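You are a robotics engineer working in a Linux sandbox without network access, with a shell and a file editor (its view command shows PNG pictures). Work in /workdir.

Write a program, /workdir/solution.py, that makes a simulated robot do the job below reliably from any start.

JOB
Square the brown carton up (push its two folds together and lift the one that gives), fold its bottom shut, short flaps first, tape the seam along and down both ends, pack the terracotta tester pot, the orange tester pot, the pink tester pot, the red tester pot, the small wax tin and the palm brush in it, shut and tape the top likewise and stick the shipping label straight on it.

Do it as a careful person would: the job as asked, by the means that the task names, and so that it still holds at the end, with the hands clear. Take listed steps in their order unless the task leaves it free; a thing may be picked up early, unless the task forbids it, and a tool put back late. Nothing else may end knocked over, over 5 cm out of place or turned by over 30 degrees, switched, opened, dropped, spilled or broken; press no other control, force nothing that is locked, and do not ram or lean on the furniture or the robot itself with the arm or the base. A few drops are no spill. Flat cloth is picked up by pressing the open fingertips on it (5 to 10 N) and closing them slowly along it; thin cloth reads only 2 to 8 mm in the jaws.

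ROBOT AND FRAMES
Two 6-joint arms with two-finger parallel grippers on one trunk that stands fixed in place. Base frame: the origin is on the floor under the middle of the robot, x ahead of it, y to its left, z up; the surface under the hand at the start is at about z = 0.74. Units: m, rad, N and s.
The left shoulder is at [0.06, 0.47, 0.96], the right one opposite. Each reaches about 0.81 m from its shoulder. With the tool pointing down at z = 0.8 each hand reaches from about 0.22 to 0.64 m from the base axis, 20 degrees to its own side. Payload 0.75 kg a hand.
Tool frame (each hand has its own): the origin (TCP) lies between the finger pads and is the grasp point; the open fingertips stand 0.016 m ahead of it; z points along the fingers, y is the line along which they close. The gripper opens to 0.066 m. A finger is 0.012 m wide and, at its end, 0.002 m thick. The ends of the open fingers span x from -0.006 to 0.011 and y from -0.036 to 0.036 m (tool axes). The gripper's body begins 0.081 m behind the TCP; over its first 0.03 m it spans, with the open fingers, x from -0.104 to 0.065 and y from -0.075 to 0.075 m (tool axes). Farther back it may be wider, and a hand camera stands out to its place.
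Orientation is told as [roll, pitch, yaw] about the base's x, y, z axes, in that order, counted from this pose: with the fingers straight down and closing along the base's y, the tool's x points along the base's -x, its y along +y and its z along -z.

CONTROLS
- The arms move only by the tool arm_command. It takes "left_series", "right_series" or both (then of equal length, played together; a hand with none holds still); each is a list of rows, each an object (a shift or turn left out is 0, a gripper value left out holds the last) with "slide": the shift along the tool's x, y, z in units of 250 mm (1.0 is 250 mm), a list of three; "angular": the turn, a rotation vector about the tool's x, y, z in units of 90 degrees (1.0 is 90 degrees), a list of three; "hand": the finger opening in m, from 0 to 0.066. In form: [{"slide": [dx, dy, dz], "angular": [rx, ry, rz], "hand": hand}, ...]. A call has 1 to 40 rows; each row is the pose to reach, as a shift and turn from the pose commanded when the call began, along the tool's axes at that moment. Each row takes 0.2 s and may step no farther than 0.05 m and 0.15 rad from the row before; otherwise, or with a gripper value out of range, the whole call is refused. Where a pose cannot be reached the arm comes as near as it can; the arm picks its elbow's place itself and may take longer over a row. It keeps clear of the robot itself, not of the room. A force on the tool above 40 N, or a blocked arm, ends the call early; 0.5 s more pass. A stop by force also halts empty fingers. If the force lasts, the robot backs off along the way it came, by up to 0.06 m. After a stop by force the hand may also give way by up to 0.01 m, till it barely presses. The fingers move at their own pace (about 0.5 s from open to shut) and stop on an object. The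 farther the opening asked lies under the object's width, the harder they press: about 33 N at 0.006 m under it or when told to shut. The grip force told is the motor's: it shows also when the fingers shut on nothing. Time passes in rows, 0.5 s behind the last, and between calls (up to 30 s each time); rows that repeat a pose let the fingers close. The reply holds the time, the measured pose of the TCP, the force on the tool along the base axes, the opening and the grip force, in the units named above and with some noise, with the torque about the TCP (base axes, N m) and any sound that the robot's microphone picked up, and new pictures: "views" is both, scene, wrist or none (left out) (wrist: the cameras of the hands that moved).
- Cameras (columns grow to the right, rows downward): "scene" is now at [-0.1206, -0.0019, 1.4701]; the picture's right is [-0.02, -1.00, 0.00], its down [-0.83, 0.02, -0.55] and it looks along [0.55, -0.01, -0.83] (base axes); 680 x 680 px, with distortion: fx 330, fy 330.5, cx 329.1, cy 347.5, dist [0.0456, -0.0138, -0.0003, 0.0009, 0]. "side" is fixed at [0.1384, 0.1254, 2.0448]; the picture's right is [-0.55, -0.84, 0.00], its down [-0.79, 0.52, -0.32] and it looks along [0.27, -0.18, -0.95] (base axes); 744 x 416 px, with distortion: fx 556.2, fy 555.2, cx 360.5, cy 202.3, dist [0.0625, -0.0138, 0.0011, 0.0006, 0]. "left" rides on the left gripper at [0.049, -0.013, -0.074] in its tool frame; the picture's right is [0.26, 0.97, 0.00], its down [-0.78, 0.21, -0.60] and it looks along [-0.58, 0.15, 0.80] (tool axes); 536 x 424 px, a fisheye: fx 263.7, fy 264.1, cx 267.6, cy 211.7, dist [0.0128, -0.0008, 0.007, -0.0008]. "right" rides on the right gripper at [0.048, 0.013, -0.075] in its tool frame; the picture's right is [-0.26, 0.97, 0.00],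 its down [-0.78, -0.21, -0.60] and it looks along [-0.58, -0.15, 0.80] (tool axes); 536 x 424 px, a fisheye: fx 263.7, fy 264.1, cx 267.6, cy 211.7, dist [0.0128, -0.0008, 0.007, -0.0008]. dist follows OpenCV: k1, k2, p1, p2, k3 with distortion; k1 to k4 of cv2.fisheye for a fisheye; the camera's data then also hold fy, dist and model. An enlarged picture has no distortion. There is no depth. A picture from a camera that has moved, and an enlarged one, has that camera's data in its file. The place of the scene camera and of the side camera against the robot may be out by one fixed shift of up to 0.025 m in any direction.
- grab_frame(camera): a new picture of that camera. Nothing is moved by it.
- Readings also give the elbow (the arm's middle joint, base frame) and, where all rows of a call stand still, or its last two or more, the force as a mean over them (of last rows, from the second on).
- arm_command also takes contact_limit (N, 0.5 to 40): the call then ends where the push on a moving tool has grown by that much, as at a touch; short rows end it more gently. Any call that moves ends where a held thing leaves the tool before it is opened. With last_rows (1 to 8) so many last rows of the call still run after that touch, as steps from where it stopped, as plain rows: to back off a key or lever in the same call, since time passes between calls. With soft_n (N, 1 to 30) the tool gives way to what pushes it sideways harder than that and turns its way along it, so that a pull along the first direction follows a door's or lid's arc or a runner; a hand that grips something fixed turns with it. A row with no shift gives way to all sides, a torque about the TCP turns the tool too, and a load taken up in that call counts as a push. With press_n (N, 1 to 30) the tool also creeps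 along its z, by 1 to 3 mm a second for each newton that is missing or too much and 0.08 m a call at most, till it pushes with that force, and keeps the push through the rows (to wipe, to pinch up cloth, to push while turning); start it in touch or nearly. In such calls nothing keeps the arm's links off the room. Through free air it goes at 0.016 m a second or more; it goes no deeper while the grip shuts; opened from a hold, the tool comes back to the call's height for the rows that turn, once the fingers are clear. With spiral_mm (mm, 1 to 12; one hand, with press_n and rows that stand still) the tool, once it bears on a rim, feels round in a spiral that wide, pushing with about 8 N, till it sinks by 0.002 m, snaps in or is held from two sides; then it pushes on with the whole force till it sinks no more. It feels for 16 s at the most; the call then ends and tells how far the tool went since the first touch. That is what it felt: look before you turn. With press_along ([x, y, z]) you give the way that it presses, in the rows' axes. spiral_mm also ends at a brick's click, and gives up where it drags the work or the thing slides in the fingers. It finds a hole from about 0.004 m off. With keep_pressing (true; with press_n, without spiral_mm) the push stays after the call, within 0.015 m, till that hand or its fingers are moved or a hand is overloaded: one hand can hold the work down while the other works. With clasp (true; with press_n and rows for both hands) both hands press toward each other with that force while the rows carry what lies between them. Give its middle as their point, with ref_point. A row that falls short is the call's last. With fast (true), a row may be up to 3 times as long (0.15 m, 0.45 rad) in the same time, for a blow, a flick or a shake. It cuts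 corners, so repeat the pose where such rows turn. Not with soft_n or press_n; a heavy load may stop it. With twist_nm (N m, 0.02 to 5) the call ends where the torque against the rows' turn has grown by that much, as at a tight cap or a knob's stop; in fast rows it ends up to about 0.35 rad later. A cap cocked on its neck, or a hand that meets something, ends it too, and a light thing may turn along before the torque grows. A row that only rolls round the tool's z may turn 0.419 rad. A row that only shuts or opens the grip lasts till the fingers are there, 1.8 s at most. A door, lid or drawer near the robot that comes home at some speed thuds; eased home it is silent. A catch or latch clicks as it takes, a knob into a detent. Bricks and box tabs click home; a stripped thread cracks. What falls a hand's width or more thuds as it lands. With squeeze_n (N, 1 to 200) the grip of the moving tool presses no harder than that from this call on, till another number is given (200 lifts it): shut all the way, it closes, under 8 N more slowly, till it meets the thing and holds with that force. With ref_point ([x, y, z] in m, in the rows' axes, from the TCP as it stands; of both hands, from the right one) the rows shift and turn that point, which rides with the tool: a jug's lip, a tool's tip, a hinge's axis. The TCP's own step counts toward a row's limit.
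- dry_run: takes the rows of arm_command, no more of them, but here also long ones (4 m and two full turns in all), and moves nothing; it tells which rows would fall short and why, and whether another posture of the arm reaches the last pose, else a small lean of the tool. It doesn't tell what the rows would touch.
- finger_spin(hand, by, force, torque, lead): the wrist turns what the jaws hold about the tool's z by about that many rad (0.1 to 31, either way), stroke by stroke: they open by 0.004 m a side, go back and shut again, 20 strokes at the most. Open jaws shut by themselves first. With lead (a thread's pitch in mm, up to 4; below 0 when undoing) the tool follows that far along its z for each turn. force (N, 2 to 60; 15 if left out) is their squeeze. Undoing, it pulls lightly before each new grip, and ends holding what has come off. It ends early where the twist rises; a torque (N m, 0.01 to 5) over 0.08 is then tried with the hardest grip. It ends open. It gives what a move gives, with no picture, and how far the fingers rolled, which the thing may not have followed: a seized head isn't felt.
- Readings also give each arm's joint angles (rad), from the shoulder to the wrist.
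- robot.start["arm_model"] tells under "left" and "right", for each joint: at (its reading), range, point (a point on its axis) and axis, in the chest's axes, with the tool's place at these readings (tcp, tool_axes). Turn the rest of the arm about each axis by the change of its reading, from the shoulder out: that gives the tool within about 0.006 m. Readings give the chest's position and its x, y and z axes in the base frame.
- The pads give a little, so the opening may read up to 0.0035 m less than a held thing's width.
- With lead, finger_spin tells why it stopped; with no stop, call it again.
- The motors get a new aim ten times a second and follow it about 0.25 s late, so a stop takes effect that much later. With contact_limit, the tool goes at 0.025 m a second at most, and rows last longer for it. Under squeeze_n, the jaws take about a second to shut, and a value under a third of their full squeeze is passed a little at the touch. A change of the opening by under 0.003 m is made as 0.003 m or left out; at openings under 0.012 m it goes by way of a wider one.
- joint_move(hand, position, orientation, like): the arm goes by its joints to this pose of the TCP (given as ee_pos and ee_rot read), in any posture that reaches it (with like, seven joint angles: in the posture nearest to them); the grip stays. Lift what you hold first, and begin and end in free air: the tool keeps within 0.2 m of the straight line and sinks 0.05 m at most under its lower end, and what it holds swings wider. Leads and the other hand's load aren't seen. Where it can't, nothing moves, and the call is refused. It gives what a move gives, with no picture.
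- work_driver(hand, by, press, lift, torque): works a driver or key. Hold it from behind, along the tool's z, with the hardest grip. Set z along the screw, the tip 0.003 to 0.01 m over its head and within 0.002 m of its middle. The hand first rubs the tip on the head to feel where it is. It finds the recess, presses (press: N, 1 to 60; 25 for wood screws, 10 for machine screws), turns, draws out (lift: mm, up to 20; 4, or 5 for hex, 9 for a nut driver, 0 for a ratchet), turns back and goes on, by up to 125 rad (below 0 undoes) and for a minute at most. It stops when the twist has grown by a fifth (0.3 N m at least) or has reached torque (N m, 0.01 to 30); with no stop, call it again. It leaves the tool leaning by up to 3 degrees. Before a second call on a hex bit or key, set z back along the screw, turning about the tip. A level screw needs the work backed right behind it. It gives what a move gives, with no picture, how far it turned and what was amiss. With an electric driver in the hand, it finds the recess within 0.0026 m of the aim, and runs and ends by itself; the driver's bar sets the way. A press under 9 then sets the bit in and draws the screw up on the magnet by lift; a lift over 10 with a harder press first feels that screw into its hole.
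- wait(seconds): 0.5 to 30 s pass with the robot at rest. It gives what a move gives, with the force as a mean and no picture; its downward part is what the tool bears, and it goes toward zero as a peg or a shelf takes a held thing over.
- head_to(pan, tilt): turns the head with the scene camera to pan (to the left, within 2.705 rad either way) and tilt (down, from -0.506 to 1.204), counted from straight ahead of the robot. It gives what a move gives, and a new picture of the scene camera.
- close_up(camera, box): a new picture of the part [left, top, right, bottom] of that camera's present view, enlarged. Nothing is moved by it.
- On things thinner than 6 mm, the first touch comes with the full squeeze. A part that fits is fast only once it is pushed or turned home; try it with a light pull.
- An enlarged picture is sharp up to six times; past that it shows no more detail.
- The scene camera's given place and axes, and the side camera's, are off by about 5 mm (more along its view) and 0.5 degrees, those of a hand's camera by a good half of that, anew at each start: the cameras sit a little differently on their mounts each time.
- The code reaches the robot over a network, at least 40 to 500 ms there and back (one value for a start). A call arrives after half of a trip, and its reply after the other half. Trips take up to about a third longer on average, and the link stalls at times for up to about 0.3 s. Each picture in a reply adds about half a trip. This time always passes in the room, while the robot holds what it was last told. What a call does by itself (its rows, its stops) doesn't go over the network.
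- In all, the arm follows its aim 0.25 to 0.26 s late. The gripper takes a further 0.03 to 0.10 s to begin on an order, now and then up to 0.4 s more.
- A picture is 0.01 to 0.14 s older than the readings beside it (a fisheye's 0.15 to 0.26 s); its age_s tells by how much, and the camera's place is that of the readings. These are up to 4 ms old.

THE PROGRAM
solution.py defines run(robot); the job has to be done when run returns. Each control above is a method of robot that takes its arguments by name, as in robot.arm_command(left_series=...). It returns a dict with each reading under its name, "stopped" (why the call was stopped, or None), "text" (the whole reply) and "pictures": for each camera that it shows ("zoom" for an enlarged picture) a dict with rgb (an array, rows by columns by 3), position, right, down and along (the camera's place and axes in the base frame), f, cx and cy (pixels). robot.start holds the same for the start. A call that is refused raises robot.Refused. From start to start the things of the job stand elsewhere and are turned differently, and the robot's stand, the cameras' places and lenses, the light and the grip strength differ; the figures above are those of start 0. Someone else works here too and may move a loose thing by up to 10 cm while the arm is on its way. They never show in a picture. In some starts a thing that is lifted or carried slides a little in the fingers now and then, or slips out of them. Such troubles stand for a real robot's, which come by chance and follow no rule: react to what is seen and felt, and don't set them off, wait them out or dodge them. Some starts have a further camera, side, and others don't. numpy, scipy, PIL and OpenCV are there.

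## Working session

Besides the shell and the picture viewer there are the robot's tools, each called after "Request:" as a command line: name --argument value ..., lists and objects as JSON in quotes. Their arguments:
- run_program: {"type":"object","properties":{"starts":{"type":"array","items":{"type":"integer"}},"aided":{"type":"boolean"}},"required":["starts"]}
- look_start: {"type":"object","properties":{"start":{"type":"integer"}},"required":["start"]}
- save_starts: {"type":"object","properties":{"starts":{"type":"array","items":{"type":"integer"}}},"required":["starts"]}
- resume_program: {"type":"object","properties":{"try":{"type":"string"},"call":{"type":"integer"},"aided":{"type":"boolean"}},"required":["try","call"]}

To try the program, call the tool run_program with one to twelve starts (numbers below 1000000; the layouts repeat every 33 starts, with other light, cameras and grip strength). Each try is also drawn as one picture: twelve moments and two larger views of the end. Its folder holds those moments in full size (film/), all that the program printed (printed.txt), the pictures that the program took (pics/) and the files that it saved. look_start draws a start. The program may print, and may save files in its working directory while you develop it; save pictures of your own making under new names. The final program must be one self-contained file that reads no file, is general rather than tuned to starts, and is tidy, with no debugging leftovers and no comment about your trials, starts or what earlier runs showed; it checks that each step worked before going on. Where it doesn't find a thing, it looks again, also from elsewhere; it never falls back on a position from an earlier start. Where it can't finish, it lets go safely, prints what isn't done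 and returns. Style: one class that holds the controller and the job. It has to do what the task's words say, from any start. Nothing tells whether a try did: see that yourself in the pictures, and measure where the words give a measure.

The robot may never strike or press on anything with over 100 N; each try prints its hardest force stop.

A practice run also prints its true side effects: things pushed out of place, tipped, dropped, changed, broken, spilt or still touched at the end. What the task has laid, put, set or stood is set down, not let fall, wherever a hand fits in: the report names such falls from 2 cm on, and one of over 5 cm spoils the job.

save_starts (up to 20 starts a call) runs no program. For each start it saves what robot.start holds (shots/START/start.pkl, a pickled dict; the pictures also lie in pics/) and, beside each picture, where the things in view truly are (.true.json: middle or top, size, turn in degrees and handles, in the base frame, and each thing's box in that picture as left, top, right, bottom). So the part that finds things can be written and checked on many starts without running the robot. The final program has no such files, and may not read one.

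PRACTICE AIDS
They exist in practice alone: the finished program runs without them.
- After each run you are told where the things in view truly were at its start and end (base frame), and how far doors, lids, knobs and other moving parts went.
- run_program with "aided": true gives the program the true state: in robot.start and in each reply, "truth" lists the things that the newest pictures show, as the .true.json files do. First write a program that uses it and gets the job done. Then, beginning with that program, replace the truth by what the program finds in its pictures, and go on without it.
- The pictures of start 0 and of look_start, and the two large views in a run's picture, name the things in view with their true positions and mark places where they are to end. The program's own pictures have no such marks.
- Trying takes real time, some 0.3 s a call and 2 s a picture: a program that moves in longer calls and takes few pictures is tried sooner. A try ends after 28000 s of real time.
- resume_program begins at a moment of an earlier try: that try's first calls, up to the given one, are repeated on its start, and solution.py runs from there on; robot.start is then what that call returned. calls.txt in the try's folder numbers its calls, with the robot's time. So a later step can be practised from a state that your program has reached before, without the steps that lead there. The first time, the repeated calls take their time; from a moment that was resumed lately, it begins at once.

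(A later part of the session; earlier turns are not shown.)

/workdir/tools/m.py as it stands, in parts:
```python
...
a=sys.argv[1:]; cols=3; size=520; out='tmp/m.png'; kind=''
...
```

```bash
cd /workdir; cat src/45_carry.py src/50_square.py src/55_flaps.py
```

```text
    # ------------------------------------------------------------------ moving the things

    def box_ground(self, flaps=FLAP):
        return [] if self.rim is None else [block(self.rim, self.rim[2] + flaps, CARD, (LENGTH / 2, WIDTH / 2), self.axis)]

    def fixtures(self):
        """The label's feeder and the tape gun as it lies, as blocks."""
        (roller, G), ahead = gun_pose(self.gun), heading(self.label[2])
        return [block(self.label + 0.014 * ahead, LABEL_LEVEL, 0, (0.072, 0.06), ahead), block(roller + G @ GUN_ROLL, 0.797, 0.054),
                block(roller + G @ vec(-0.23, 0.0345, 0), 0.785, 0, (0.065, 0.011), G[:, 0]),
                block(roller + G @ vec(-0.03, 0.015, 0), 0.795, 0.02, (0.03, 0), G @ heading(-27))]

    def thing_ground(self, name):
        thing, place = THINGS[name], self.things[name]
        if len(place) == 2:
            return block(place, TABLE + thing.height, thing.width / 2)
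        return block(place, TABLE + thing.width, 0, (thing.height / 2, thing.width / 2), heading(place[2]))

    def hurdles(self, but=None):
        return self.box_ground() + self.fixtures() + [self.thing_ground(name) for name in self.things if name != but]

    @staticmethod
    def holding(name, place, R, up=0.0):
        """A waypoint that has the pads at the grip of a thing, so far above a place on the table."""
        level = THINGS[name].grip[1] if len(place) == 2 else THINGS[name].width / 2
        return level_of(place, TABLE + level + up) - R @ PAD, R

    @staticmethod
    def gape(name):
        return min(OPEN, THINGS[name].width + 0.015)

    def grasp(self, hand, name, place, tilt, rise, slack=18):
        """The best axes of the tool, at a tilt, with which a hand can come down on a thing and lift it; None if there are none."""
        rated, others = [], self.hurdles(name) + [PLATFORM]
        for aside in range(-180, 180, 6):
            toward = bearing(level_of(place, 0) - SHOULDER[hand]) + aside
            askew = 0 if len(place) == 2 else abs(wrap(toward - place[2], 180))
            if askew <= slack:
                path = [self.holding(name, place, leaning(toward, tilt), up) for up in (rise, 0)]
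                reach = min((path_margin(hand, q, path) for q in postures(hand, *path[0])[:1]), default=-1.0)
                room = clearance(hand_points(*path[1], self.gape(name)), others) if reach > 0.03 else 0.0
                if room > 0.003:
                    rated.append((min(room, 0.02) / 0.02 + min(reach, 0.2) / 0.4 - abs(aside) / 400 - askew / 40, path[0][1]))
        return max(rated, key=lambda entry: entry[0], default=(0, None))[1]

    def pick(self, hand, name, R, rise):
        """Takes a thing by its grip, once the hand's camera has seen it there."""
        thing, over, place = THINGS[name], self.hurdles(), self.things.pop(name)
        self.approach({hand: [self.holding(name, place, R, up) for up in (max(rise, 0.09), 0.06)]}, self.gape(name), over)
        self.make_up(hand)
        eye = self.aim[hand][0] + R @ HAND_CAMERA
        place = self.confirm(hand, name, lambda x: thing_parts(name, x, eye), place, TABLE + thing.height / 2, 0.2)
        self.follow({hand: [self.holding(name, place, R, 0.035)]}, speed=0.08)
        self.make_up(hand)
        self.follow({hand: [self.holding(name, place, R)]}, speed=0.06)
        self.grip(hand, 0.0, squeeze_n=22)
        if not thing.grip[0] - 0.009 < self.opening(hand) < thing.width + 0.006:
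            raise RuntimeError(f"the fingers missed the {name}")
        self.carried, self.slipped = (hand, name, place, R), None
        self.ease(hand)
        self.follow({hand: [self.holding(name, place, R, 0.02)]}, speed=0.05)
        self.follow({hand: [self.holding(name, place, R, rise)]}, speed=0.12)

    def lower(self, hand, name, place, R, rise, floor=0.0):
        """Takes a held thing over a place and lowers it till it rests; gives the height at which it does."""
        def at(up):
            return self.holding(name, place, R, up)

        self.swing({hand: [at(rise), at(floor)]}, speed=0.15, over=self.hurdles())
        self.make_up(hand)
        for up in (0.075, 0.055, 0.04, 0.025, 0.012, 0.002):
            if floor + up < rise:
                self.follow({hand: [at(floor + up)]}, speed=0.08 if up > 0.07 else 0.04)
                if up > 0.07:
                    self.make_up(hand)
                elif self.held_back(hand)[2] > 0.007:
                    up += self.held_back(hand)[2]
                    self.follow({hand: [at(floor + up - 0.002)]})
                    break
        return floor + up

    def release(self, hand, name, rise):
        if self.opening(hand) < 0.02:
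            raise RuntimeError(f"the {name} was lost")
        self.grip(hand, THINGS[name].width + 0.009, squeeze_n=200)
        self.carried = None
        self.shift(hand, rise * Z, speed=0.1)
        self.ease(hand)

    def put(self, hand, name, place, R):
        self.release(hand, name, 0.09 - self.lower(hand, name, place, R, 0.035))
        self.things[name] = place

    def free_spots(self, name, zones):
        """Places on the bare table, clear of zones, where a thing can stand or lie as it does."""
        others = self.hurdles(name)
        leftmost = max([self.label[1] + 0.03] + [place[1] for place in self.things.values()])
        turns = [()] if len(self.things[name]) == 2 else range(0, 180, 20)
        for top in self.table_views(TABLE):
            bare = cv2.blur(top["seen"]["table"], (33, 33))[::10, ::10] > 0.9
            for spot in top["grid"][::10, ::10][bare]:
                if 0.285 < spot[0] < 0.62 and spot[1] < leftmost and clearance(spot[None], zones) > 0 and clearance(spot[None], others) > 0.05:
                    yield from (np.r_[spot[:2], yaw] for yaw in turns)

    def shift_thing(self, name, spots):
        """Sets a thing on the first of the spots that a hand can take it to."""
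        ways = [(hand, tilt, self.grasp(hand, name, self.things[name], tilt, 0.09)) for hand in HANDS for tilt in (15, 30, 38, 46)]
        for spot in spots:
            for hand, tilt, taking in ways:
                putting = None if taking is None else self.grasp(hand, name, spot, tilt, 0.09, 3)
                if putting is not None:
                    self.pick(hand, name, taking, 0.035)
                    self.put(hand, name, spot, putting)
                    return self.park(hand, over=self.hurdles())
        raise RuntimeError(f"no hand can move the {name} aside")

    # ------------------------------------------------------------------ squaring the carton up

    def tip_of(self, hand):
        p, R = self.pose(hand)
        return p + R @ TIP

    def flat_way(self, place):
        """The ground that the flat carton sweeps on its way to a place, with that where the box is worked on, as blocks."""
        way = [self.flat + t * vec(*(place - self.flat)[:2], wrap(place[2] - self.flat[2])) for t in np.linspace(0.15, 1, 7)]
        return [block(at, 1.0, 0, ((LENGTH + WIDTH) / 2, HEIGHT / 2 + FLAP), heading(at[2])) for at in way]

    def rate_place(self, place):
        """What speaks against squaring the carton at a place, and the things that are in the way of it."""
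        left, right, corner = fold_holds(place)
        paths = {"left": [left(-0.012, 0.1), left(-0.012, 0), left(SHOVE, 0.01, 50)],
                 "right": [right(0.392, 0.1), right(0.39, 0), corner(55, 0), corner(95, 0, slid=SHOVE), corner(133, 0, slid=SHOVE, tilt=0)]}
        pinch = [wall_hold(1, level_of(place + 0.03 * heading(place[2]), TABLE + WIDTH / 2), heading(place[2]), 0, 0.02)]
        reach = min(max([-1] + [path_margin(hand, q, path) for q in postures(hand, *path[0][:2])])
                    for hand, path in [*paths.items(), ("right", pinch)])
        if reach < 0.05:
            return np.inf, []
        lowest = [left(-0.012, 0), left(0.03, 0.009, 30), left(0.06, 0.009, 38), right(0.39, 0)]
        hands = np.concatenate([hand_points(*waypoint[:2], 0.04) for waypoint in lowest])
        way = self.flat_way(place)
        outlines = np.concatenate([outline(ground) for ground in way])
        room = min(clearance(np.r_[hands, outlines], self.fixtures()), max(outline(way[0])[:, 0].max(), 0.6) + 0.01 - outlines[:, 0].max())
        names = [name for name, spot in self.things.items() if clearance(hands, [self.thing_ground(name)]) < 0.016
                 or clearance(level_of(spot, TABLE)[None], way + WORK_GROUND) < THINGS[name].width / 2 + 0.025]
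        return len(names) + abs(place[2] + 72) / 15 + 5 * max(0.2 - reach, 0) + 400 * max(0.01 - room, 0) + 20 * max(0.35 - left(0, 0)[0][0], 0), names

    def make_room(self):
        """Chooses where to square the carton, takes the things out of the way and drags it there."""
        self.find_flat()
        self.find_things()
        places = [vec(*(vec(x, y, 0) + (LENGTH + WIDTH) / 2 * heading(yaw))[:2], yaw)
                  for x in np.arange(0.32, 0.41, 0.02) for y in np.arange(-0.1, 0.07, 0.015) for yaw in (-64, -72, -80)]
        place = min(places, key=lambda place: self.rate_place(place)[0] + np.linalg.norm((place - self.flat)[:2]))
        zones = [(*ground[:3], 0.055, 1.0) for ground in self.flat_way(place) + WORK_GROUND]
        zones += [block(place - 0.235 * heading(place[2]), 1.0, 0.095), block(place + 0.22 * heading(place[2]), 1.0, 0.11),
                  block(self.gun - 0.04 * heading(self.gun[2]), 1.0, 0.11)]
        for name in sorted(self.rate_place(place)[1], key=lambda name: self.things[name][1]):
            spots = self.free_spots(name, zones)
            self.shift_thing(name, sorted(spots, key=lambda spot: np.linalg.norm(spot[:2] - self.things[name][:2])))
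        self.move_flat(place)

    def move_flat(self, place):
        """Drags and turns the flat carton by turns, so that it keeps to the straight way."""
        start, angle, behind = self.flat, max(abs(wrap(place[2] - self.flat[2])), 1), 1
        for _ in range(30):
            self.find_flat()
            left = wrap(place[2] - self.flat[2])
            behind = np.clip((abs(left) - 16) / angle, 0, behind)
            shift = level_of(place + behind * (start - place) - self.flat, 0)
            if np.linalg.norm(shift) > (0.03 if abs(left) > 4 else 0.008) and abs(left) < behind * angle + 18:
                self.drag_flat(shift * min(0.055 / np.linalg.norm(shift), 1))
            elif abs(left) > 4:
                self.turn_flat(np.clip(left, -16, 16))
            else:
                return
            self.park("right", over=self.hurdles())
        raise RuntimeError("the flat carton didn't follow the hand")

    def drag_flat(self, shift):
        """The right fingertips press on the flat carton's middle and slide it."""
        def right(t, up, push=None):
            return tipped(level_of(self.flat, TABLE + FLAT_TOP + up) + t * shift, TOOL_DOWN, 0.01, push)

        self.approach({"right": [right(0, 0.1), right(0, 0.01)]}, 0.01, self.hurdles())
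        self.follow({"right": [right(0, 0, -6 * Z), right(0, 0, 2.5 * unit(shift) - 6 * Z), right(1, 0), right(1, 0),
                               right(1, 0, -6 * Z), right(1, 0.01, 0), right(1, 0.06)]}, speed=0.05)

    def turn_flat(self, angle):
        """The right fingertips push the flat carton's edge near one end, so that it turns about a point near the other."""
        def pushes(end, tilt):
            side, axes = -end * np.sign(angle), turn(Z, self.flat[2])
            pivot = level_of(self.flat, TABLE) - end * 0.09 * axes[:, 0]
            return [reaching("right", pivot + turn(Z, t * angle * (1 if end > 0 else 0.55)) @ axes @ vec(end * 0.23, side * (HEIGHT / 2 + FLAP + gap), up), tilt, 0.0)
                    for t, gap, up in ((0, 0.022, 0.1), (0, 0.02, 0.002), (0, 0.004, 0.002), (0.5, 0.004, 0.002),
                                       (1, 0.004, 0.002), (1, 0.015, 0.003), (1, 0.018, 0.06))]

        def rating(path):
            points = np.concatenate([hand_points(*waypoint[:2], 0.0) for waypoint in path[1:5]])
            room = clearance(points, [PLATFORM] + self.hurdles())
            return min(self.posture_for("right", path)[0], 5 * room, 0.63 - path[1][0][0], 0.1)

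        path = max((pushes(end, tilt) for tilt in (5, 20, 35) for end in (1, -1)), key=rating)
        self.approach({"right": path[:2]}, 0.0, self.hurdles(), speed=0.1)
        self.follow({"right": path[2:]}, speed=0.05)

    def open_carton(self, poke):
        """Pushes the folds together, lifts the raised one, and bends the walls past square so that they stay."""
        def on_top(angle, push, up=0.0):
            return corner(angle, 0, -0.003 - up, SHOVE, push=-push * Z, tilt=-3)

        left, right, corner = fold_holds(self.flat)
        self.swing({"left": [left(-0.012, 0.1), left(-0.01, 0), left(SHOVE, 0, 50)],
                    "right": [right(0.392, 0.1), right(0.38, 0), right(0.33, 0.16), right(0.22, 0.12)]}, 0.03)
        self.check_flat()
        self.follow({"left": [left(-0.012, 0.02), left(-0.01, 0.003)], "right": [right(0.39, 0.02), right(0.388, 0.004)]}, speed=0.08)
        self.follow({"left": [left(-0.01, 0.001, push=-3 * Z)], "right": [right(0.388, 0.001, push=-3 * Z)]}, speed=0.03)
        floor = self.tip_of("left")[2] - TABLE
        level = self.tip_of("right")[2] - TABLE - abs(self.pose("right")[1][2, 1]) * 0.015 + poke
        corner = fold_holds(self.flat, level)[2]
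        self.follow({"left": [left(-0.01, floor, push=0), left(-0.004, floor)],
                     "right": [right(0.388, level, push=0), right(0.381, level)]}, speed=0.03)
        self.follow({"left": [left(0.004, floor)], "right": [corner(2, 0.042)]}, speed=0.04)
        self.follow({"right": [corner(9, 0.042), corner(16, 0.03), corner(24, 0.018), corner(35, 0.008), corner(45, 0.006)]}, speed=0.04)
        if (self.tip_of("right") - self.tip_of("left")) @ heading(self.flat[2]) > 0.353:
            self.follow({"right": [corner(angle, -0.004) for angle in (35, 20, 2)] + [right(0.395, level), right(0.395, 0.1)]}, speed=0.04)
            raise RuntimeError("the folds didn't give")
        self.follow({"left": [left(slid - 0.002, floor + rise, tilt) for slid, rise, tilt in
                              ((0.004, 0, 20), (0, 0.009, 22), (0.03, 0.009, 30), (0.06, 0.009, 38), (0.09, 0.009, 46), (SHOVE, 0.009, 50))],
                     "right": [corner(angle, 0.004, down, slid) for angle, down, slid in
                               ((55, 0.002, 0), (56, 0.002, 0), (66, 0.004, 0.03), (76, 0.006, 0.06), (86, 0.006, 0.09), (95, 0.006, SHOVE))]},
                    speed=0.05)
        self.follow({"right": [corner(100, 0.004, 0.006, SHOVE, push=-6 * Z), on_top(100, 7)]})
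        self.follow({"left": [left(SHOVE - 0.04, 0.02, 50), left(SHOVE - 0.06, 0.08, 45), left(SHOVE - 0.16, 0.2, 20)]})
        self.follow({"right": [on_top(110, 6), on_top(120, 4), on_top(127, 3), on_top(133, 2.5)]}, speed=0.05)
        self.call("wait", seconds=30)
        self.follow({"right": [on_top(125, 0), on_top(115, 0), on_top(105, 0, 0.004), on_top(100, 0, 0.06)]}, speed=0.05)
        self.rim, self.axis = level_of(self.flat + 0.03 * heading(self.flat[2]), TABLE), heading(self.flat[2])
        self.park()

    # ------------------------------------------------------------------ turning the carton

    def lay_down(self, to_centre, to_axis):
        """Clasps the box between level fingertips, off its middle so that its weight helps, and lays it on its far side."""
        def clasp(side, at, axis, angle, gap=0.0, push=CLASP, tilt=88):
            R = turn(axis, angle) @ leaning(bearing(-side * axis), tilt)
            spot = at + turn(axis, angle) @ (0.008 * Z - 0.057 * np.cross(Z, axis))
            return tipped(spot + side * axis * (LENGTH / 2 + CARD + gap), R, 0.024, -side * axis * push)

        def midway(t):
            at = centre + t * (to_centre - centre)
            return vec(at[0], at[1], TABLE + 0.18), unit(self.axis + t * (to_axis - self.axis)), -75 * t

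        centre = self.on_box(0, 0, -HEIGHT / 2)
        stages = [(0.15, [(centre + 0.1 * Z, self.axis, 0, 0.04, 0, 70), (centre, self.axis, 0, 0.02, 0)]),
                  (0.04, [(centre, self.axis, 0, 0, 0), (centre, self.axis, 0)]),
                  (0.08, [*(midway(t) for t in np.linspace(0, 1, 7)), (to_centre + 0.03 * Z, to_axis, -75)]),
                  (0.04, [(to_centre, to_axis, -85)]),
                  (0.04, [(to_centre, to_axis, -90, 0, 0), (to_centre, to_axis, -90, 0.025, 0)]),
                  (0.15, [(to_centre + 0.1 * Z, to_axis, -90, 0.04, 0)])]
        paths = {hand: [clasp(side, *step) for _, stage in stages for step in stage] for hand, side in zip(HANDS, (-1, 1))}
        self.swing(paths, 0.024)
        for speed, stage in stages:
            self.follow({hand: [path.pop(0) for _ in stage] for hand, path in paths.items()}, speed=speed, spin=0.4)

    def stand_up(self, centre, along, to_centre, to_along):
        """Pinches the upper wall of the lying carton from its near end and stands it with that end up."""
        def midway(t):
            at = centre + t * (to_centre - centre)
            return vec(at[0], at[1], TABLE + 0.17), unit(along + t * (to_along - along)), -90 * t

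        def stages(lean):
            return [(0.15, [(centre + 0.1 * Z, along, 0, 0.115, 0.04, lean), (centre, along, 0, 0.11, 0.04, lean)]),
                    (0.08, [(centre, along, 0, 0.04, 0.04, lean / 2), (centre, along)]),
                    (0.1, [*(midway(t) for t in np.linspace(0, 1, 7)), (to_centre + 0.015 * Z, to_along, -90)]),
                    (0.03, [(to_centre, to_along, -90)]),
                    (0.1, [(to_centre, to_along, -90, 0.05, 0.03, 15), (to_centre, to_along, -90, 0.11, 0.03, 28)])]

        path = self.best_of("right", [[wall_hold(roll, *step) for _, stage in stages(lean) for step in stage]
                                      for lean in (0, -10, -20) for roll in (1, -1)])
        self.swing({"right": path}, 0.04)
        for number, (speed, stage) in enumerate(stages(0)):
            self.follow({"right": [path.pop(0) for _ in stage]}, speed=speed)
            if number in (1, 3):
                self.grip("right", 0.0 if number == 1 else 0.03)

    # ------------------------------------------------------------------ folding the flaps

    def on_box(self, along, across, up):
        """A point from the middle of the box's rim: toward its right end, toward its far side and upward."""
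        return self.rim + along * self.axis + across * np.cross(Z, self.axis) + up * Z

    def on_flap(self, outward, angle, radius, aside=0.0):
        """A point on the outer face of the flap that is hinged toward outward, and the push that folds it."""
        long = abs(outward @ self.axis) < 0.5
        hinge = self.rim + (LONG_HINGE * outward if long else SHORT_HINGE * outward - 0.004 * Z)
        inward = slant(-outward, 90 - angle)
        moment = (1.4 if long else 1.0) * np.interp(angle, (0, 15, 90), (0, 0.17, 0.23))
        return hinge + radius * slant(-outward, 180 - angle) - CARD / 2 * inward + aside, moment / radius * inward

    def fold_short_flaps(self):
        """Both hands fold a flap each; the right hand's open fingers end holding both down."""
        aside = 0.02 * np.cross(Z, self.axis)

        def left(angle, up=0.0):
            point, push = self.on_flap(-self.axis, angle, 0.068 - max(angle, 0) / 6000, aside)
            return reaching("left", point + (up + 0.003 * sin(angle)) * Z, 72 - max(angle, 0) * 0.09, 0.04, push)

        def right(angle, up=0.0):
            point, push = self.on_flap(self.axis, angle, 0.075, aside)
            R = turn(self.axis, -max(angle, 0) / 14) @ frame(slant(self.axis, max(angle, 0) / 16), -self.axis)
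            return tipped(point + OPEN / 2 * R[:, 1] + up * Z, R, OPEN, push)

        self.approach({"left": [left(-20, 0.05), left(-8)], "right": [right(-8, 0.04), right(-8)]})
        self.follow({"left": [left(angle) for angle in (0, 15, 30, 45, 60, 75, 90, 96, 96)],
                     "right": [right(angle) for angle in (0, 15, 30, 45, 58, 68, 76, 85, 96)]}, speed=0.05)
        self.follow({"left": [reaching("left", self.on_box(-0.11, 0.01, 0.025), 63, push=0),
                              reaching("left", self.on_box(-0.17, -0.02, 0.06), 80, 0.03)],
                     "right": [(None, None, None, -5.5 * Z)] * 2})

    def fold_long_flaps(self):
        """The left hand turns the near flap by its corner, the right hand pushes the far one and then both shut."""
        across, upright = np.cross(Z, self.axis), leaning(bearing(self.axis), 0)

        def left(angle, back=0.0, opening=None, push=None):
            R = turn(self.axis, -angle) @ leaning(bearing(self.axis), 80)
            point = self.on_flap(-across, angle, 0.064, -0.086 * self.axis)[0] + CARD / 2 * R[:, 1]
            return tipped(point - back * R[:, 2], R, opening, push)

        def right(angle, up=0.0):
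            point, push = self.on_flap(across, angle, np.interp(angle, (0, 60, 90), (0.073, 0.066, 0.05)), -0.01 * self.axis)
            return tipped(point - OPEN / 2 * across + up * Z, upright, OPEN, push)

        self.follow({"left": [left(0, 0.05, 0.03), left(0)]}, speed=0.1)
        self.grip("left", 0.0)
        self.follow({"left": [left(angle, push=-3 * Z) for angle in (15, 30)]}, speed=0.05)
        self.follow({"left": [left(angle, push=-3 * Z) for angle in (45, 55)]}, speed=0.05)
        self.follow({"right": [(self.aim["right"][0] + 0.02 * Z + 0.008 * across, None, 0.05, 0),
                               tipped(self.on_box(0.02, 0.04, 0.1), leaning(bearing(self.axis) + 90, 0))],
                     "left": [left(60), left(65)]})
        self.follow({"right": [right(-8, 0.03), right(-8)]})
        for angles in ((0, 15, 30), (45, 60, 68)):
            steps = [right(angle) for angle in angles]
            self.follow({"right": steps, "left": [left(65, push=-3 * Z - step[3] * [1, 1, 0] * 0.7) for step in steps]}, speed=0.05)
        self.follow({"left": [left(65, 0, 0.012, 0), left(65, 0.004), left(65, 0.06)]}, speed=0.08)
        self.press_seam()

    def over_seam(self, along, up, push=None):
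        return tipped(self.on_box(along, 0, up), leaning(bearing(self.axis), 0), OPEN, push)

    def press_seam(self):
        self.follow({"right": [self.over_seam(-0.01, 0.002, -12 * Z)]}, speed=0.04)
```

```bash
cd /workdir; cat src/65_pack.py; cat exp/dev.py | head -150; cat b.sh l.sh; cat tools/m.py
```

```text
    # ------------------------------------------------------------------ packing

    def pack(self, name):
        """Sets a thing down in the emptiest place in the box; one that the right hand can't take is only brought nearer."""
        rise = HEIGHT + FLAP + 0.02
        taking = self.grasp("right", name, self.things[name], PACKING_TILT, rise)
        if taking is None:
            spots = sorted(self.free_spots(name, []), key=lambda spot: np.linalg.norm((self.on_box(-0.22, 0.05, 0))[:2] - spot[:2]))
            return self.shift_thing(name, (spot for spot in spots if self.grasp("right", name, spot, PACKING_TILT, rise, 6) is not None))
        self.pick("right", name, taking, rise)
        number = self.filled.argmin()
        along, across, toward = PLACES[number]
        place = np.r_[self.on_box(along, across, 0)[:2], self.carried[2][2:]]
        R = leaning(bearing(self.axis) + toward, PACKING_TILT)
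        floor = max(FLOOR, TABLE + 0.038 - (self.holding(name, place, R)[0] + R @ PAD)[2])
        up = self.filled[number] = self.lower("right", name, place, R, rise, floor)
        height = THINGS[name].height if len(place) == 2 else THINGS[name].width
        if up + height > HEIGHT:
            raise RuntimeError("something lies in the way in the box")
        self.release("right", name, rise - up)
        self.filled[number] += height
        self.packed.append(name)

    # ------------------------------------------------------------------ labelling

    def label_paths(self, aside, roll):
        """The left hand's waypoints for peeling the label off and for laying it, when it is pinched at an angle."""
        def peeling(along, up):
            point = level_of(self.label, LABEL_LEVEL + up) + (along - LABEL[0] / 2) * heading(self.label[2])
            return tipped(point, leaning(self.label[2] + aside, 78, roll))

        def laying(along, up, tilt, back=0.0):
            toward = bearing(self.axis) + aside
            return tipped(self.on_box(along, LABEL_ACROSS, up) - back * heading(toward), leaning(toward, tilt, roll))

        pinch = peeling(0.016, 0)
        near = [(pinch[0] - back * heading(self.label[2] + aside) + up * Z, pinch[1]) for back, up in ((0.06, 0.1), (0.04, 0.002))]
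        return (near + [pinch] + [peeling(*step) for step in ((0.016, 0.015), (0.022, 0.04), (0.022, 0.07), (-0.02, 0.11))],
                [laying(-0.035, 0.09, 78), laying(-0.033, 0.045, 78), laying(-0.04, 0.025, 76), laying(-0.042, 0.008, 72),
                 laying(-0.042, 0.012, 72), laying(-0.042, 0.014, 72, 0.032), laying(-0.042, 0.05, 72, 0.09)])

    def stick_label(self):
        """The left hand peels the label off by its free end and lays it; the right hand presses it on."""
        def rating(choice):
            peel, lay = self.label_paths(*choice)
            room = min(clearance(hand_points(*waypoint[:2], 0.024), self.box_ground(0)) for waypoint in peel)
            return min(self.posture_for("left", peel)[0], self.posture_for("left", lay)[0], 10 * room, 0.15) - abs(choice[0]) / 2000

        def right(along, across, up, push=None):
            return tipped(self.on_box(along, LABEL_ACROSS + across, up), leaning(bearing(self.axis) + 180, 8, 180), 0.02, push)

        self.find_label()
        peel, lay = self.label_paths(*max(itertools.product(range(-60, 31, 10), (90, -90)), key=rating))
        self.swing({"left": peel}, 0.024)
        self.follow({"left": peel[1:2]})
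        self.make_up("left")
        self.follow({"left": peel[2:3]}, speed=0.04)
        self.make_up("left")
        self.grip("left", 0.0)
        self.follow({"left": peel[3:]}, speed=0.04)
        self.swing({"left": lay})
        self.make_up("left")
        self.follow({"left": lay[1:4]}, speed=0.04)
        self.approach({"right": [right(0.02, 0, 0.06), right(0.02, 0, 0.012)]}, 0.02)
        self.follow({"right": [right(0.02, 0, 0.003, -6 * Z)]}, speed=0.03)
        self.move("left", *lay[4][:2], 0.01, rest=2)
        self.follow({"left": lay[5:]}, speed=0.04)
        self.park("left")
        for along in (0.042, 0, -0.042):
            self.follow({"right": [(self.aim["right"][0] + 0.012 * Z, None, None, 0)]
                         + [right(along, across, *step) for across in (-0.018, 0.018) for step in ((0.015, 0), (0.003, -6 * Z), (0.003,), (0.015, 0))]},
                        speed=0.04)
        self.park("right")

    def check_label(self):
        middle = self.on_box(0, LABEL_ACROSS, 0.002)
        top = top_view(self.look_close(middle, 0.3), middle, 0.26, 0.001, self.arms())
        place, quality = fit([top], lambda x: label_parts(level_of(x, middle[2]), x[2]), vec(*middle[:2], bearing(self.axis)), (0.02, 0.02, 10))
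        self.quality = (quality, place[2] - bearing(self.axis), level_of(place - middle, 0) @ turn(Z, bearing(self.axis)))
        if quality < 0.7 or abs(place[2] - bearing(self.axis)) > 6:
            raise RuntimeError("the label doesn't lie straight on the box")

import json, pickle, time
DRY=False
np.set_printoptions(precision=3,suppress=True,linewidth=170)
def log(*a):
    with open('log.txt','a') as f: f.write(' '.join(str(x) for x in a)+'\n')
def err(a,t): return '' if t is None else 'err %d %d %.1f'%(*mm((a-t)[:2]),wrap(a[2]-t[2],180))
def mm(v): return np.round(np.asarray(v,float)*1000).astype(int)
NAMES={'terracotta tester pot':'terracotta pot','orange tester pot':'orange pot','pink tester pot':'pink pot','red tester pot':'red pot','small wax tin':'wax tin','palm brush':'palm brush'}
class Dev(CartonJob):
    SKIP=('play','tip_of','robot','now','T','watch','follow','approach','roll')
    watch=None; quiet=True; rolling=False
    def follow(s,*a,**k):
        r=super().follow(*a,**k)
        if s.watch: s.zoom(*s.watch)
        if s.rolling and 'right' in a[0]: roller(s)
        return r
    def __init__(s,robot):
        s.n=0; s.T={}; s.t0=time.time()
        super().__init__(robot)
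        if RESUME:
            d=pickle.loads(RESUME); s.__dict__.update(d); s.box=d.get('box',[]); s.errors={c:Errors(*t) for c,t in d['errors'].items()} if 'errors' in d else {c:Errors(d['mounts'][c],d['offsets'].get(c),np.zeros(3)) for c in CAMERAS}; s.quiet=True; s.rolling=False; s.t0=time.time(); s.things={n:(p[:2] if len(p)==3 and p[2]==TABLE else p) for n,p in s.things.items()}
    def dump(s):
        d={k:v for k,v in s.__dict__.items() if k not in s.SKIP}
        d['errors']={c:tuple(e) for c,e in s.errors.items()}
        def strip(v):
            if isinstance(v,dict): return {k:(strip(x) if k!='rgb' else np.zeros(x.shape[:2]+(0,),np.uint8)) for k,x in v.items() if k!='smooth'}
            return v
        with open('state.pk','ab') as f: pickle.dump((s.n,pickle.dumps(strip(d))),f)
    def call(s,name,**a):
        s.dump(); h=len(s.heard)
        r=super().call(name,**a); s.n+=1
        if DRY: s.heard.append('rip')
        if r.get('truth') is not None and r.get('pictures'):
            s.T={t['name'].replace('brown carton ',''):t for t in r['truth']}
            with open('truth.pk','ab') as f: pickle.dump((s.n,s.T),f)
        if name=='arm_command':
            extra=[l[:160] for l in r['text'].split('\n') if not l.startswith(('time_s','left_','right_','chest','head pan','left joints','right joints','stops so','heard'))]
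            if any(extra): log(f'   #{s.n}',extra)
        if s.heard[h:] and not s.rolling and (not s.quiet or set(s.heard[h:])-{'rip'}): log(f'   #{s.n} heard',s.heard[h:])
        return r
    def state(s,h):
        p,R=s.pose(h); L=s.now
        log(f"#{s.n} t={L['time_s']:.0f} {h[0]} tip={p+R@TIP} d={mm(s.held_back(h))} dR={np.round(np.degrees(rotvec(R@s.aim[h][1].T))).astype(int)} F={np.round(L[h+'_force']).astype(int)} o={L[h+'_opening']*1000:.1f} g={L[h+'_grasp_force']:.0f}")
    def play(s,rows,**o):
        super().play(rows,**o)
        if not s.quiet:
            for h in rows: s.state(h)
    def set_joints(s,h):
        j=s.joints(h); t=s.now['time_s']; q=s.q[h]; super().set_joints(h); far=np.abs(j+s.errors[h].joints-q).max()
        if far>.2 or s.now['stopped']: log(f"#{s.n} joints {h[0]} by {far:.2f} in {s.now['time_s']-t:.1f}s",mm(s.held_back(h)),s.now['stopped'] or '')
    def zoom(s,P,size):
        v=s.look_close(np.array(P,float),size); s.rolling or s.truth(); return v
    def truth(s):
        T=s.T
        if T: log(f'  @{s.n}',' | '.join(f"{n} {t.get('centre',t.get('top'))} y{t.get('yaw')} t{t.get('tilt')}" for n,t in T.items() if n in('brown carton','red tape gun')),'|',
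            ' '.join(f"{n[0].upper()}{n.split()[1][0]}={t['now']:.0f}" for n,t in sorted(T.items()) if 'now' in t and n.split()[0] in('left','right','front','back')))
    def find_flat(s):
        v=super().find_flat(); t=trueflat(s); log(f'  #{s.n} flat',s.flat,err(s.flat,t)); return v
    def find_gun(s):
        super().find_gun(); t=truegun(s); log(f'  #{s.n} gun',s.gun,err(s.gun,t))
    def find_label(s):
        super().find_label(); t=s.T.get('shipping label'); log(f'  #{s.n} label',s.label,err(s.label,t and vec(*t['centre'][:2],t['yaw']+90)))
    def look_close(s,*a):
        v=super().look_close(*a); s.TT={**getattr(s,'TT',{}),**{NAMES[k]:t for k,t in s.T.items() if k in NAMES}}; return v
    def find_things(s,*a):
        s.seeks=''
        try: super().find_things(*a)
        finally: log('  seeks',s.seeks)
        log(f'  #{s.n} things',' '.join(f"{n[:3]}{mm(p[:2]).tolist()}"+(f"L{p[2]:.0f}" if len(p)>2 else '')+(f"e{mm(p[:2]-s.TT[n]['centre'][:2]).tolist()}" if n in s.TT else '') for n,p in s.things.items()).replace(', ',','))
    def seek(s,tops,model,others,*a):
        s.quality=(0,0); r=super().seek(tops,model,others,*a); s.seeks=getattr(s,'seeks','')[-200:]+' %s%d/%d'%('-' if r[0] is None else 'L' if len(r[0])>2 and a[0]<.2 else '',100*s.quality[0],100*s.quality[1]); return r
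    def lower(s,*a):
        r=super().lower(*a); log(f'  #{s.n} lowered to',mm(r),'at',mm(a[2][:2])); return r
    def find_box(s,*a,**k):
        try: r=super().find_box(*a,**k)
        except RuntimeError: log('  q %.2f'%s.quality); s.truth(); raise
        log(f'  #{s.n} box',s.rim,round(bearing(s.axis),1),'q %.2f skew %.1f'%(s.quality,r[0]),np.round(r[1]).astype(int),boxerr(s,k.get('lying'))); s.truth(); return r
    def measure_gun(s):
        try: super().measure_gun()
        finally: log('  hold q %.2f'%s.quality[0],round(s.quality[1][0],1),mm(s.quality[1][1:])); roller(s)
    def taped(s,*a):
        r=super().taped(*a); r==1 or log('  taped',round(r,2),a[1] if np.ndim(a[1])==0 else 'top'); return r
    def check_label(s):
        try: super().check_label()
        finally: q=s.quality; t=s.T.get('shipping label'); log('  label q %.2f yaw %.1f'%q[:2],mm(q[2][:2]),t and (t['yaw'],t.get('tilt'),t['centre']),round(bearing(s.axis),1))
    def confirm(s,h,name,model,guess,*a):
        try: p=super().confirm(h,name,model,guess,*a)
        except RuntimeError: log('  confirm q %.2f'%s.quality); raise
        t=truegun(s) if name=='tape gun' else next((vec(*s.T[k]['centre']) for k in NAMES if NAMES[k]==name and k in s.T),None)
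        log(f'  #{s.n} confirm',mm((p-guess)[:2]),'q %.2f'%s.quality,'' if t is None else 'err %s'%mm(p[:2]-t[:2])); return p
def traced(name):
    def f(s,*a,**k):
        log(f"#{s.n} t={s.now['time_s']:.0f} real={time.time()-s.t0:.0f} > {name}",*[x if isinstance(x,(str,int)) else np.round(x,3) for x in a if isinstance(x,(str,int,float)) or getattr(x,'ndim',0)==1])
        try: return getattr(CartonJob,name)(s,*a,**k)
        except RuntimeError as e: log(f'#{s.n} !! {name}:',e); raise
    return f
for _n in 'pick drag_flat turn_flat open_carton stand_up lay_down fold_short_flaps fold_long_flaps hold_seam take_gun start_strip finish_strip put_gun_back let_go stick_label'.split():
    if hasattr(CartonJob,_n): setattr(Dev,_n,traced(_n))
class Dry(Dev):
    def find_box(s,upper,lower=None,lying=False):
        h=WIDTH/2+CARD if lying else HEIGHT/2+(FLAP if lower==0 else .001); s.rim=level_of(s.rim,TABLE+h+(not lying)*HEIGHT/2); return 0,np.array(upper)
    def find_things(s,*a): pass
    find_gun=find_label=find_flat=find_things
    def confirm(s,h,name,model,guess,*a): s.w=THINGS[name].grip[0] if name in THINGS else .02; return guess
    def opening(s,h): o=s.now[h+'_opening']; return o if o>0 else getattr(s,'w',.02)
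    def taped(s,*a): return 1.
    def check_label(s): pass
    measure_gun=check_label
    def free_spots(s,name,zones): return [np.r_[x,y,t] for x in np.arange(.3,.6,.02) for y in np.arange(-.1,.1,.02) if clearance(vec(x,y,TABLE)[None],s.hurdles())>.05 for t in ([()] if len(s.things[name])==2 else range(0,180,20))]
def run(robot):
    b=(Dry if DRY else Dev)(robot)
    try: script(b)
    except Exception:
        import traceback; log(' '.join(l.split(',',1)[-1].strip() for l in traceback.format_exc().split('\n')[1:] if 'solution.py' in l and not l.endswith('in f') or l[:1].isalpha())[-300:])
    b.dump(); log(f"end #{b.n} t={b.now['time_s']:.0f} real={time.time()-b.t0:.0f}")
def trueflat(b):
    if 'brown carton' in b.T: t=b.T['brown carton']; c=vec(*t['centre'][:2],.74)
    elif 'inside' in b.T: t=b.T['inside']; c=vec(*t['top'][:2],.74)+0.045*heading(t['yaw']+90)
    else: return
    yaw=t['yaw']
    ax=[v['axis'] for k,v in b.T.items() if k.endswith('wall')]
    if ax: yaw=yaw+wrap(bearing(ax[0])+90-yaw,180)
    return vec(*(c+.08*heading(yaw))[:2],yaw)
def truegun(b):
    t=b.T.get('red tape gun')
    if t: return vec(*(vec(*t['centre'])+turn(Z,t['yaw'])@(vec(.142,-.050,0)+GUN_GRIP))[:2],t['yaw'])
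def boxerr(b,lying):
    T=b.T; F={k:t for k,t in T.items() if k.endswith(' flap')}
    Lg=[t for k,t in F.items() if k.startswith(('front','back'))]
    if not Lg: return ''
    e=unit(vec(*Lg[0]['axis'][:2],0)); e=e if e@b.axis>0 else -e; m=np.cross(Z,e); est=[]
    for k,t in F.items():
        p=vec(*t['pivot']); d=p-b.rim; long=k.startswith(('front','back'))
        if lying: est.append(p-m*np.sign(d@m)*(.051 if long else .047)-(0 if long else e*SHORT_HINGE*np.sign(d@e)))
        elif abs(d[2])<.03: est.append(p-m*LONG_HINGE*np.sign(d@m) if long else p-e*SHORT_HINGE*np.sign(d@e)+.004*Z)
    return est and 'err %d %d %d %.1f n%d'%(*mm(np.array([e,m,Z])@(b.rim-np.mean(est,axis=0))),bearing(b.axis)-bearing(e),len(est))
def roller(b):
    p,R=b.pose('right'); G=R@b.in_hand[1].T; r=p-G@b.in_hand[0]
    A=np.array([b.axis,np.cross(Z,b.axis),Z]); t=b.T.get('red tape gun'); s=''
    if t and t.get('handles'):
        def res(v):
            H=G@Rotation.from_rotvec(v).as_matrix()
            return np.r_[(H@vec(-.0935,-.018,0)-(vec(*t['handles'][0])-t['centre']))/.0005,(np.degrees(np.arccos(H[2,2]))-t['tilt'])/.3,wrap(bearing(H[:,0])-t['yaw'])*np.hypot(*H[:2,0])/.3,v/.2]
        H=G@Rotation.from_rotvec(least_squares(res,np.zeros(3)).x).as_matrix(); tr=t["centre"]+H@vec(.142,-.050,0); b.true_hand=(H.T@(p-tr),H.T@R)
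        s=f"true {mm(A@(tr-b.rim))} ax {np.round(np.degrees((A@H[:,2])[[0,2]])).astype(int)} lean {np.degrees(np.arctan2(-(A@H)[0,0],-(A@H)[2,0])):.0f} rot {np.round(np.degrees(rotvec(G.T@H))).astype(int)}"
    F=[v for k,v in b.T.items() if k.endswith(' flap') and abs(v['pivot'][2]-b.rim[2])<.02]
    e=[mm((vec(*v['pivot'])-b.rim)@b.axis-np.sign((vec(*v['pivot'])-b.rim)@b.axis)*SHORT_HINGE*(abs(vec(*v['axis'])@b.axis)<.5)) for v in F]
    log(f'  #{b.n}',mm(A@(r-b.rim)),s,'F',np.round(A@b.now['right_force']).astype(int),'box',e and int(np.mean(e)),'o%.1f'%(b.opening('right')*1e3),*b.heard[getattr(b,'hn',0):]); b.hn=len(b.heard)
def fixgun(b):
#!/bin/bash
# b.sh expfile [run[_startN] call]
cd /workdir
python3 - "$@" <<'P'
import sys,pickle,glob
a=sys.argv[1:]; R=None
if len(a)>1:
    r=a[1].split('_'); d=glob.glob(f'runs/{int(r[0]):03d}_'+('start'+r[1] if len(r)>1 else '*'))[0]; n=int(a[2])
    with open(d+'/state.pk','rb') as f:
        while True:
            try: k,s=pickle.load(f)
            except EOFError: break
            if k==n: R=s
    assert R; print(d,n)
src=''.join(open(f).read() for f in sorted(glob.glob('src/[0-8]*.py')))
open('solution.py','w').write(src+f'\nRESUME={R!r}\n'+open('exp/dev.py').read()+open('exp/'+a[0]+'.py').read())
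P
[ -n "$2" ] && python3 tools/dry.py
#!/bin/bash
# l.sh [width] [tail]: logs of the newest run
cd /workdir; n=$(ls runs | tail -1 | cut -c1-3)
for d in runs/${n}_*; do echo "== $d"; cut -c1-${1:-190} $d/log.txt | tail -${2:-200}; done
#!/usr/bin/env python3
"""m.py RUN [ids...] [-c cols] [-s size] : montage of pictures -> tmp/m.png"""
import sys,glob,cv2,numpy as np,os
a=sys.argv[1:]; cols=3; size=520; out='tmp/m.png'; kind=''
for f in('-c','-s','-o','-k'):
    if f in a:
        i=a.index(f); v=a[i+1]; del a[i:i+2]
        if f=='-c': cols=int(v)
        elif f=='-s': size=int(v)
        elif f=='-k': kind=v
        else: out=v
d=sorted(glob.glob('runs/*'))[-1] if a[0]=='last' else glob.glob(f'runs/{int(a[0]):03d}_*')[0]
fs=sorted(glob.glob(d+'/pics/*.png'),key=lambda f:int(os.path.basename(f).split('_')[0]))
num=lambda f:int(os.path.basename(f).split('_')[0])
if len(a)>1:
    sel=[]
    for x in a[1:]:
        lo,hi=(x.split('-')+[x])[:2] if '-' in x else (x,x)
        sel+=[f for f in fs if int(lo)<=num(f)<=int(hi)]
    fs=sel
else: fs=[f for f in fs if num(f)>0]
if kind: fs=[f for f in fs if any(k in os.path.basename(f) for k in kind.split(','))]
ims=[]
for f in fs:
    im=cv2.imread(f); h,w=im.shape[:2]; k=size/max(h,w); im=cv2.resize(im,(int(w*k),int(h*k)),interpolation=cv2.INTER_AREA)
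    im=(255*(im/255.)**0.8).astype(np.uint8)
    c=np.zeros((size,size,3),np.uint8); c[:im.shape[0],:im.shape[1]]=im
    cv2.putText(c,os.path.basename(f)[:-4],(4,18),0,0.6,(0,255,255),2); ims.append(c)
while len(ims)%cols: ims.append(ims[0]*0)
cv2.imwrite(out,np.vstack([np.hstack(ims[i:i+cols]) for i in range(0,len(ims),cols)])); print(d,len(fs))
```

```bash
cd /workdir; for s in 1 13; do echo == $s; grep -n "take_gun" runs/102_start$s/log.txt | head -1; sed -n '/> fold_short/,$p' runs/102_start$s/log.txt | cut -c1-200 | head -48; done; ls runs/102_start1/pics | tail -30 | tr '\n' ' '
```

```text
== 1
34:#195 t=459 real=396 > take_gun
#170 t=395 real=334 > fold_short_flaps
#177 t=414 real=347 > fold_long_flaps
#187 t=437 real=372 > hold_seam
  #195 box [ 0.391 -0.185  0.922] -59.9 q 0.93 skew 3.2 [90 90 91 90] err -2 -1 0 1.5 n4
  @195 brown carton [0.319, -0.224, 0.871] y-61.0 t90 | Bb=90 Bw=92 Fb=90 Lb=90 Lt=0 Lw=88 Rb=90
#195 t=459 real=396 > take_gun
  #198 gun [ 0.528 -0.618 27.814] 
  #203 confirm [-1 -1] q 0.66 err [3 0]
#208 t=482 real=424 > start_strip
  hold q 0.84 42.7 [-9  0 -1]
  #213 [158  31   2] true [159  27   5] ax [-6 -4] lean 53 rot [ 0 -1 -1] F [ 9  7 -7] box 2 o21.8
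#227 t=524 real=477 > finish_strip
   #242 heard ['snap']
#246 t=573 real=530 > let_go right
#251 t=588 real=543 > put_gun_back
  taped 0.0 -0.1134
#277 t=651 real=587 > hold_seam
  #285 box [ 0.394 -0.184  0.922] -60.4 q 0.92 skew 3.1 [90 90 89 90] err -1 1 0 1.0 n4
  @285 brown carton [0.32, -0.223, 0.871] y-61.0 t90 | Bb=90 Bw=92 Fb=90 Lb=90 Lt=0 Lw=88 Rb=90
#285 t=672 real=610 > take_gun
  #288 gun [ 0.536 -0.615 26.776] 
  #293 confirm [ 0 -2] q 0.66 err [4 0]
#298 t=695 real=639 > start_strip
  hold q 0.86 40.5 [-2 -2 -2]
  #303 [164  20   5] true [165  18   7] ax [-5 -3] lean 52 rot [0 0 0] F [ 9  6 -6] box 0 o21.6 rip rip rip rip rip rip rip rip rip rip snap
#317 t=736 real=699 > finish_strip
   #332 heard ['snap']
#336 t=784 real=752 > let_go right
#340 t=797 real=764 > put_gun_back
  taped 0.5 -0.1134
#366 t=860 real=813 > hold_seam
  #374 box [ 0.394 -0.183  0.922] -60.6 q 0.93 skew 2.5 [90 90 90 90] err -1 2 0 0.7 n4
  @374 brown carton [0.32, -0.222, 0.871] y-61.0 t90 | Bb=90 Bw=92 Fb=90 Lb=90 Lt=0 Lw=88 Rb=90
#374 t=882 real=841 > take_gun
  #377 gun [ 0.545 -0.612 26.885] 
  #382 confirm [ 0 -2] q 0.65 err [4 0]
#387 t=904 real=875 > start_strip
  hold q 0.86 41.0 [-3 -1 -2]
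  #392 [162  23   4] true [164  21   7] ax [-6 -3] lean 53 rot [1 0 0] F [ 9  5 -6] box 0 o21.6 snap
#406 t=946 real=929 > finish_strip
   #421 heard ['snap']
#425 t=995 real=985 > let_go right
#429 t=1008 real=998 > put_gun_back
   #430 ['stopped in row 14 (right hand): the held thing left the tool; the commanded pose is now the measured one']
   #430 heard ['thud']
#430 !! put_gun_back: stopped in row 14 (right hand): the held thing left the tool; the commanded pose is now the measured one
#430 !! let_go: stopped in row 14 (right hand): the held thing left the tool; the commanded pose is now the measured one
#430 t=1012 real=1001 > let_go left
== 13
51:#262 t=502 real=420 > take_gun
#237 t=444 real=367 > fold_short_flaps
#244 t=461 real=378 > fold_long_flaps
#254 t=481 real=399 > hold_seam
  #262 box [ 0.392 -0.185  0.922] -58.3 q 0.89 skew 4.2 [90 90 90 90] err -1 -5 0 0.6 n4
  @262 brown carton [0.325, -0.223, 0.871] y-59.0 t90 | Bb=90 Bw=92 Fb=90 Lb=90 Lt=-0 Lw=88 Rb=90
#262 t=502 real=420 > take_gun
  #265 gun [  0.449  -0.675 -10.132] 
  #270 confirm [ 2 -1] q 0.68 err [-2 -4]
#275 t=520 real=444 > start_strip
  hold q 0.84 40.1 [-1 -2 -3]
  #280 [166  19   5] true [165  24   8] ax [-4 -3] lean 53 rot [ 0 -1 -1] F [10  6 -5] box 0 o22.0
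#294 t=559 real=497 > finish_strip
   #309 heard ['snap']
#313 t=602 real=546 > let_go right
#317 t=614 real=556 > put_gun_back
  taped 0.0 -0.1134
#343 t=674 real=597 > hold_seam
  #351 box [ 0.392 -0.185  0.922] -58.3 q 0.88 skew 4.4 [90 90 89 90] err 1 -5 0 0.5 n4
  @351 brown carton [0.325, -0.222, 0.871] y-59.0 t90 | Bb=90 Bw=92 Fb=90 Lb=90 Lt=-0 Lw=88 Rb=90
#351 t=694 real=618 > take_gun
  #354 gun [ 0.454 -0.674 -9.387] 
  #359 confirm [ 3 -1] q 0.68 err [-2 -4]
#364 t=711 real=644 > start_strip
  hold q 0.85 40.0 [ 1 -7 -3]
  #369 [170  18   2] true [166  22   6] ax [-4 -2] lean 52 rot [ 1 -1  0] F [10  6 -6] box -1 o22.0 rip rip rip rip rip rip rip rip rip rip snap
#383 t=751 real=700 > finish_strip
   #398 heard ['snap']
#402 t=794 real=751 > let_go right
#406 t=806 real=762 > put_gun_back
   #410 ['stopped in row 6 (right hand): the held thing left the tool; the commanded pose is now the measured one']
   #410 heard ['thud']
#410 !! put_gun_back: stopped in row 6 (right hand): the held thing left the tool; the commanded pose is now the measured one
#410 !! let_go: stopped in row 6 (right hand): the held thing left the tool; the commanded pose is now the measured one
#410 t=817 real=774 > let_go left
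#414 t=820 real=776 > let_go right
end #418 t=831 real=783
316_zoom.json 316_zoom.png 330_zoom.json 330_zoom.png 331_zoom.json 331_zoom.png 332_zoom.json 332_zoom.png 333_zoom.json 333_zoom.png 338_right.json 338_right.png 349_zoom.json 349_zoom.png 405_right.json 405_right.png 410_zoom.json 410_zoom.png 424_zoom.json 424_zoom.png 425_zoom.json 425_zoom.png 426_zoom.json 426_zoom.png 427_zoom.json 427_zoom.png 432_right.json 432_right.png 442_zoom.json 442_zoom.png 
```

```bash
cd /workdir; python3 - <<'P'
import re
s=open('tools/m.py').read()
s=s.replace("""glob.glob(f'runs/{int(a[0]):03d}_*')[0]""","""glob.glob(f'runs/{int(a[0].split("_")[0]):03d}_'+('start'+a[0].split('_')[1] if '_' in a[0] else '*'))[0]""")
open('tools/m.py','w').write(s)
P
ls runs/102_start1/pics | grep png | tr '\n' ' '; echo; ls runs/102_start13/pics | grep png | tail -22| tr '\n' ' '; cat runs/102_start1/printed.txt | head; ls runs/102_start1
```

```text
000_left.png 000_right.png 000_scene.png 000_side.png 009_scene.png 010_zoom.png 014_left.png 018_left.png 022_left.png 026_left.png 030_left.png 034_left.png 044_right.png 048_right.png 052_right.png 057_right.png 061_right.png 065_right.png 069_zoom.png 070_zoom.png 072_zoom.png 073_zoom.png 074_zoom.png 075_zoom.png 076_zoom.png 077_zoom.png 078_zoom.png 080_zoom.png 081_zoom.png 082_zoom.png 083_zoom.png 084_zoom.png 085_zoom.png 086_zoom.png 087_zoom.png 088_zoom.png 094_left.png 114_zoom.png 115_zoom.png 121_right.png 140_zoom.png 149_zoom.png 157_zoom.png 165_zoom.png 171_zoom.png 189_zoom.png 205_zoom.png 233_zoom.png 234_zoom.png 235_zoom.png 236_zoom.png 241_right.png 252_zoom.png 310_right.png 316_zoom.png 330_zoom.png 331_zoom.png 332_zoom.png 333_zoom.png 338_right.png 349_zoom.png 405_right.png 410_zoom.png 424_zoom.png 425_zoom.png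 426_zoom.png 427_zoom.png 432_right.png 442_zoom.png 
202_zoom.png 210_zoom.png 218_zoom.png 225_zoom.png 233_zoom.png 239_zoom.png 257_zoom.png 273_zoom.png 300_zoom.png 301_zoom.png 302_zoom.png 303_zoom.png 308_right.png 319_zoom.png 375_right.png 381_zoom.png 395_zoom.png 396_zoom.png 397_zoom.png 398_zoom.png 403_right.png 414_zoom.png Stopped, as stopped in row 14 (right hand): the held thing left the tool; the commanded pose is now the measured one. Not done: taping the bottom; packing; shutting the top; taping the top; labelling.
calls.txt
film
film.png
log.txt
pics
printed.txt
solution.py
state.pk
truth.pk
```

```bash
cd /workdir; python3 tools/m.py 102_1 316 410 310 405 -c 2 -s 600 -o tmp/m.png; python3 tools/m.py 102_13 381 375 -c 2 -s 600 -o tmp/m2.png
```

```text
runs/102_start1 4
runs/102_start13 2
```

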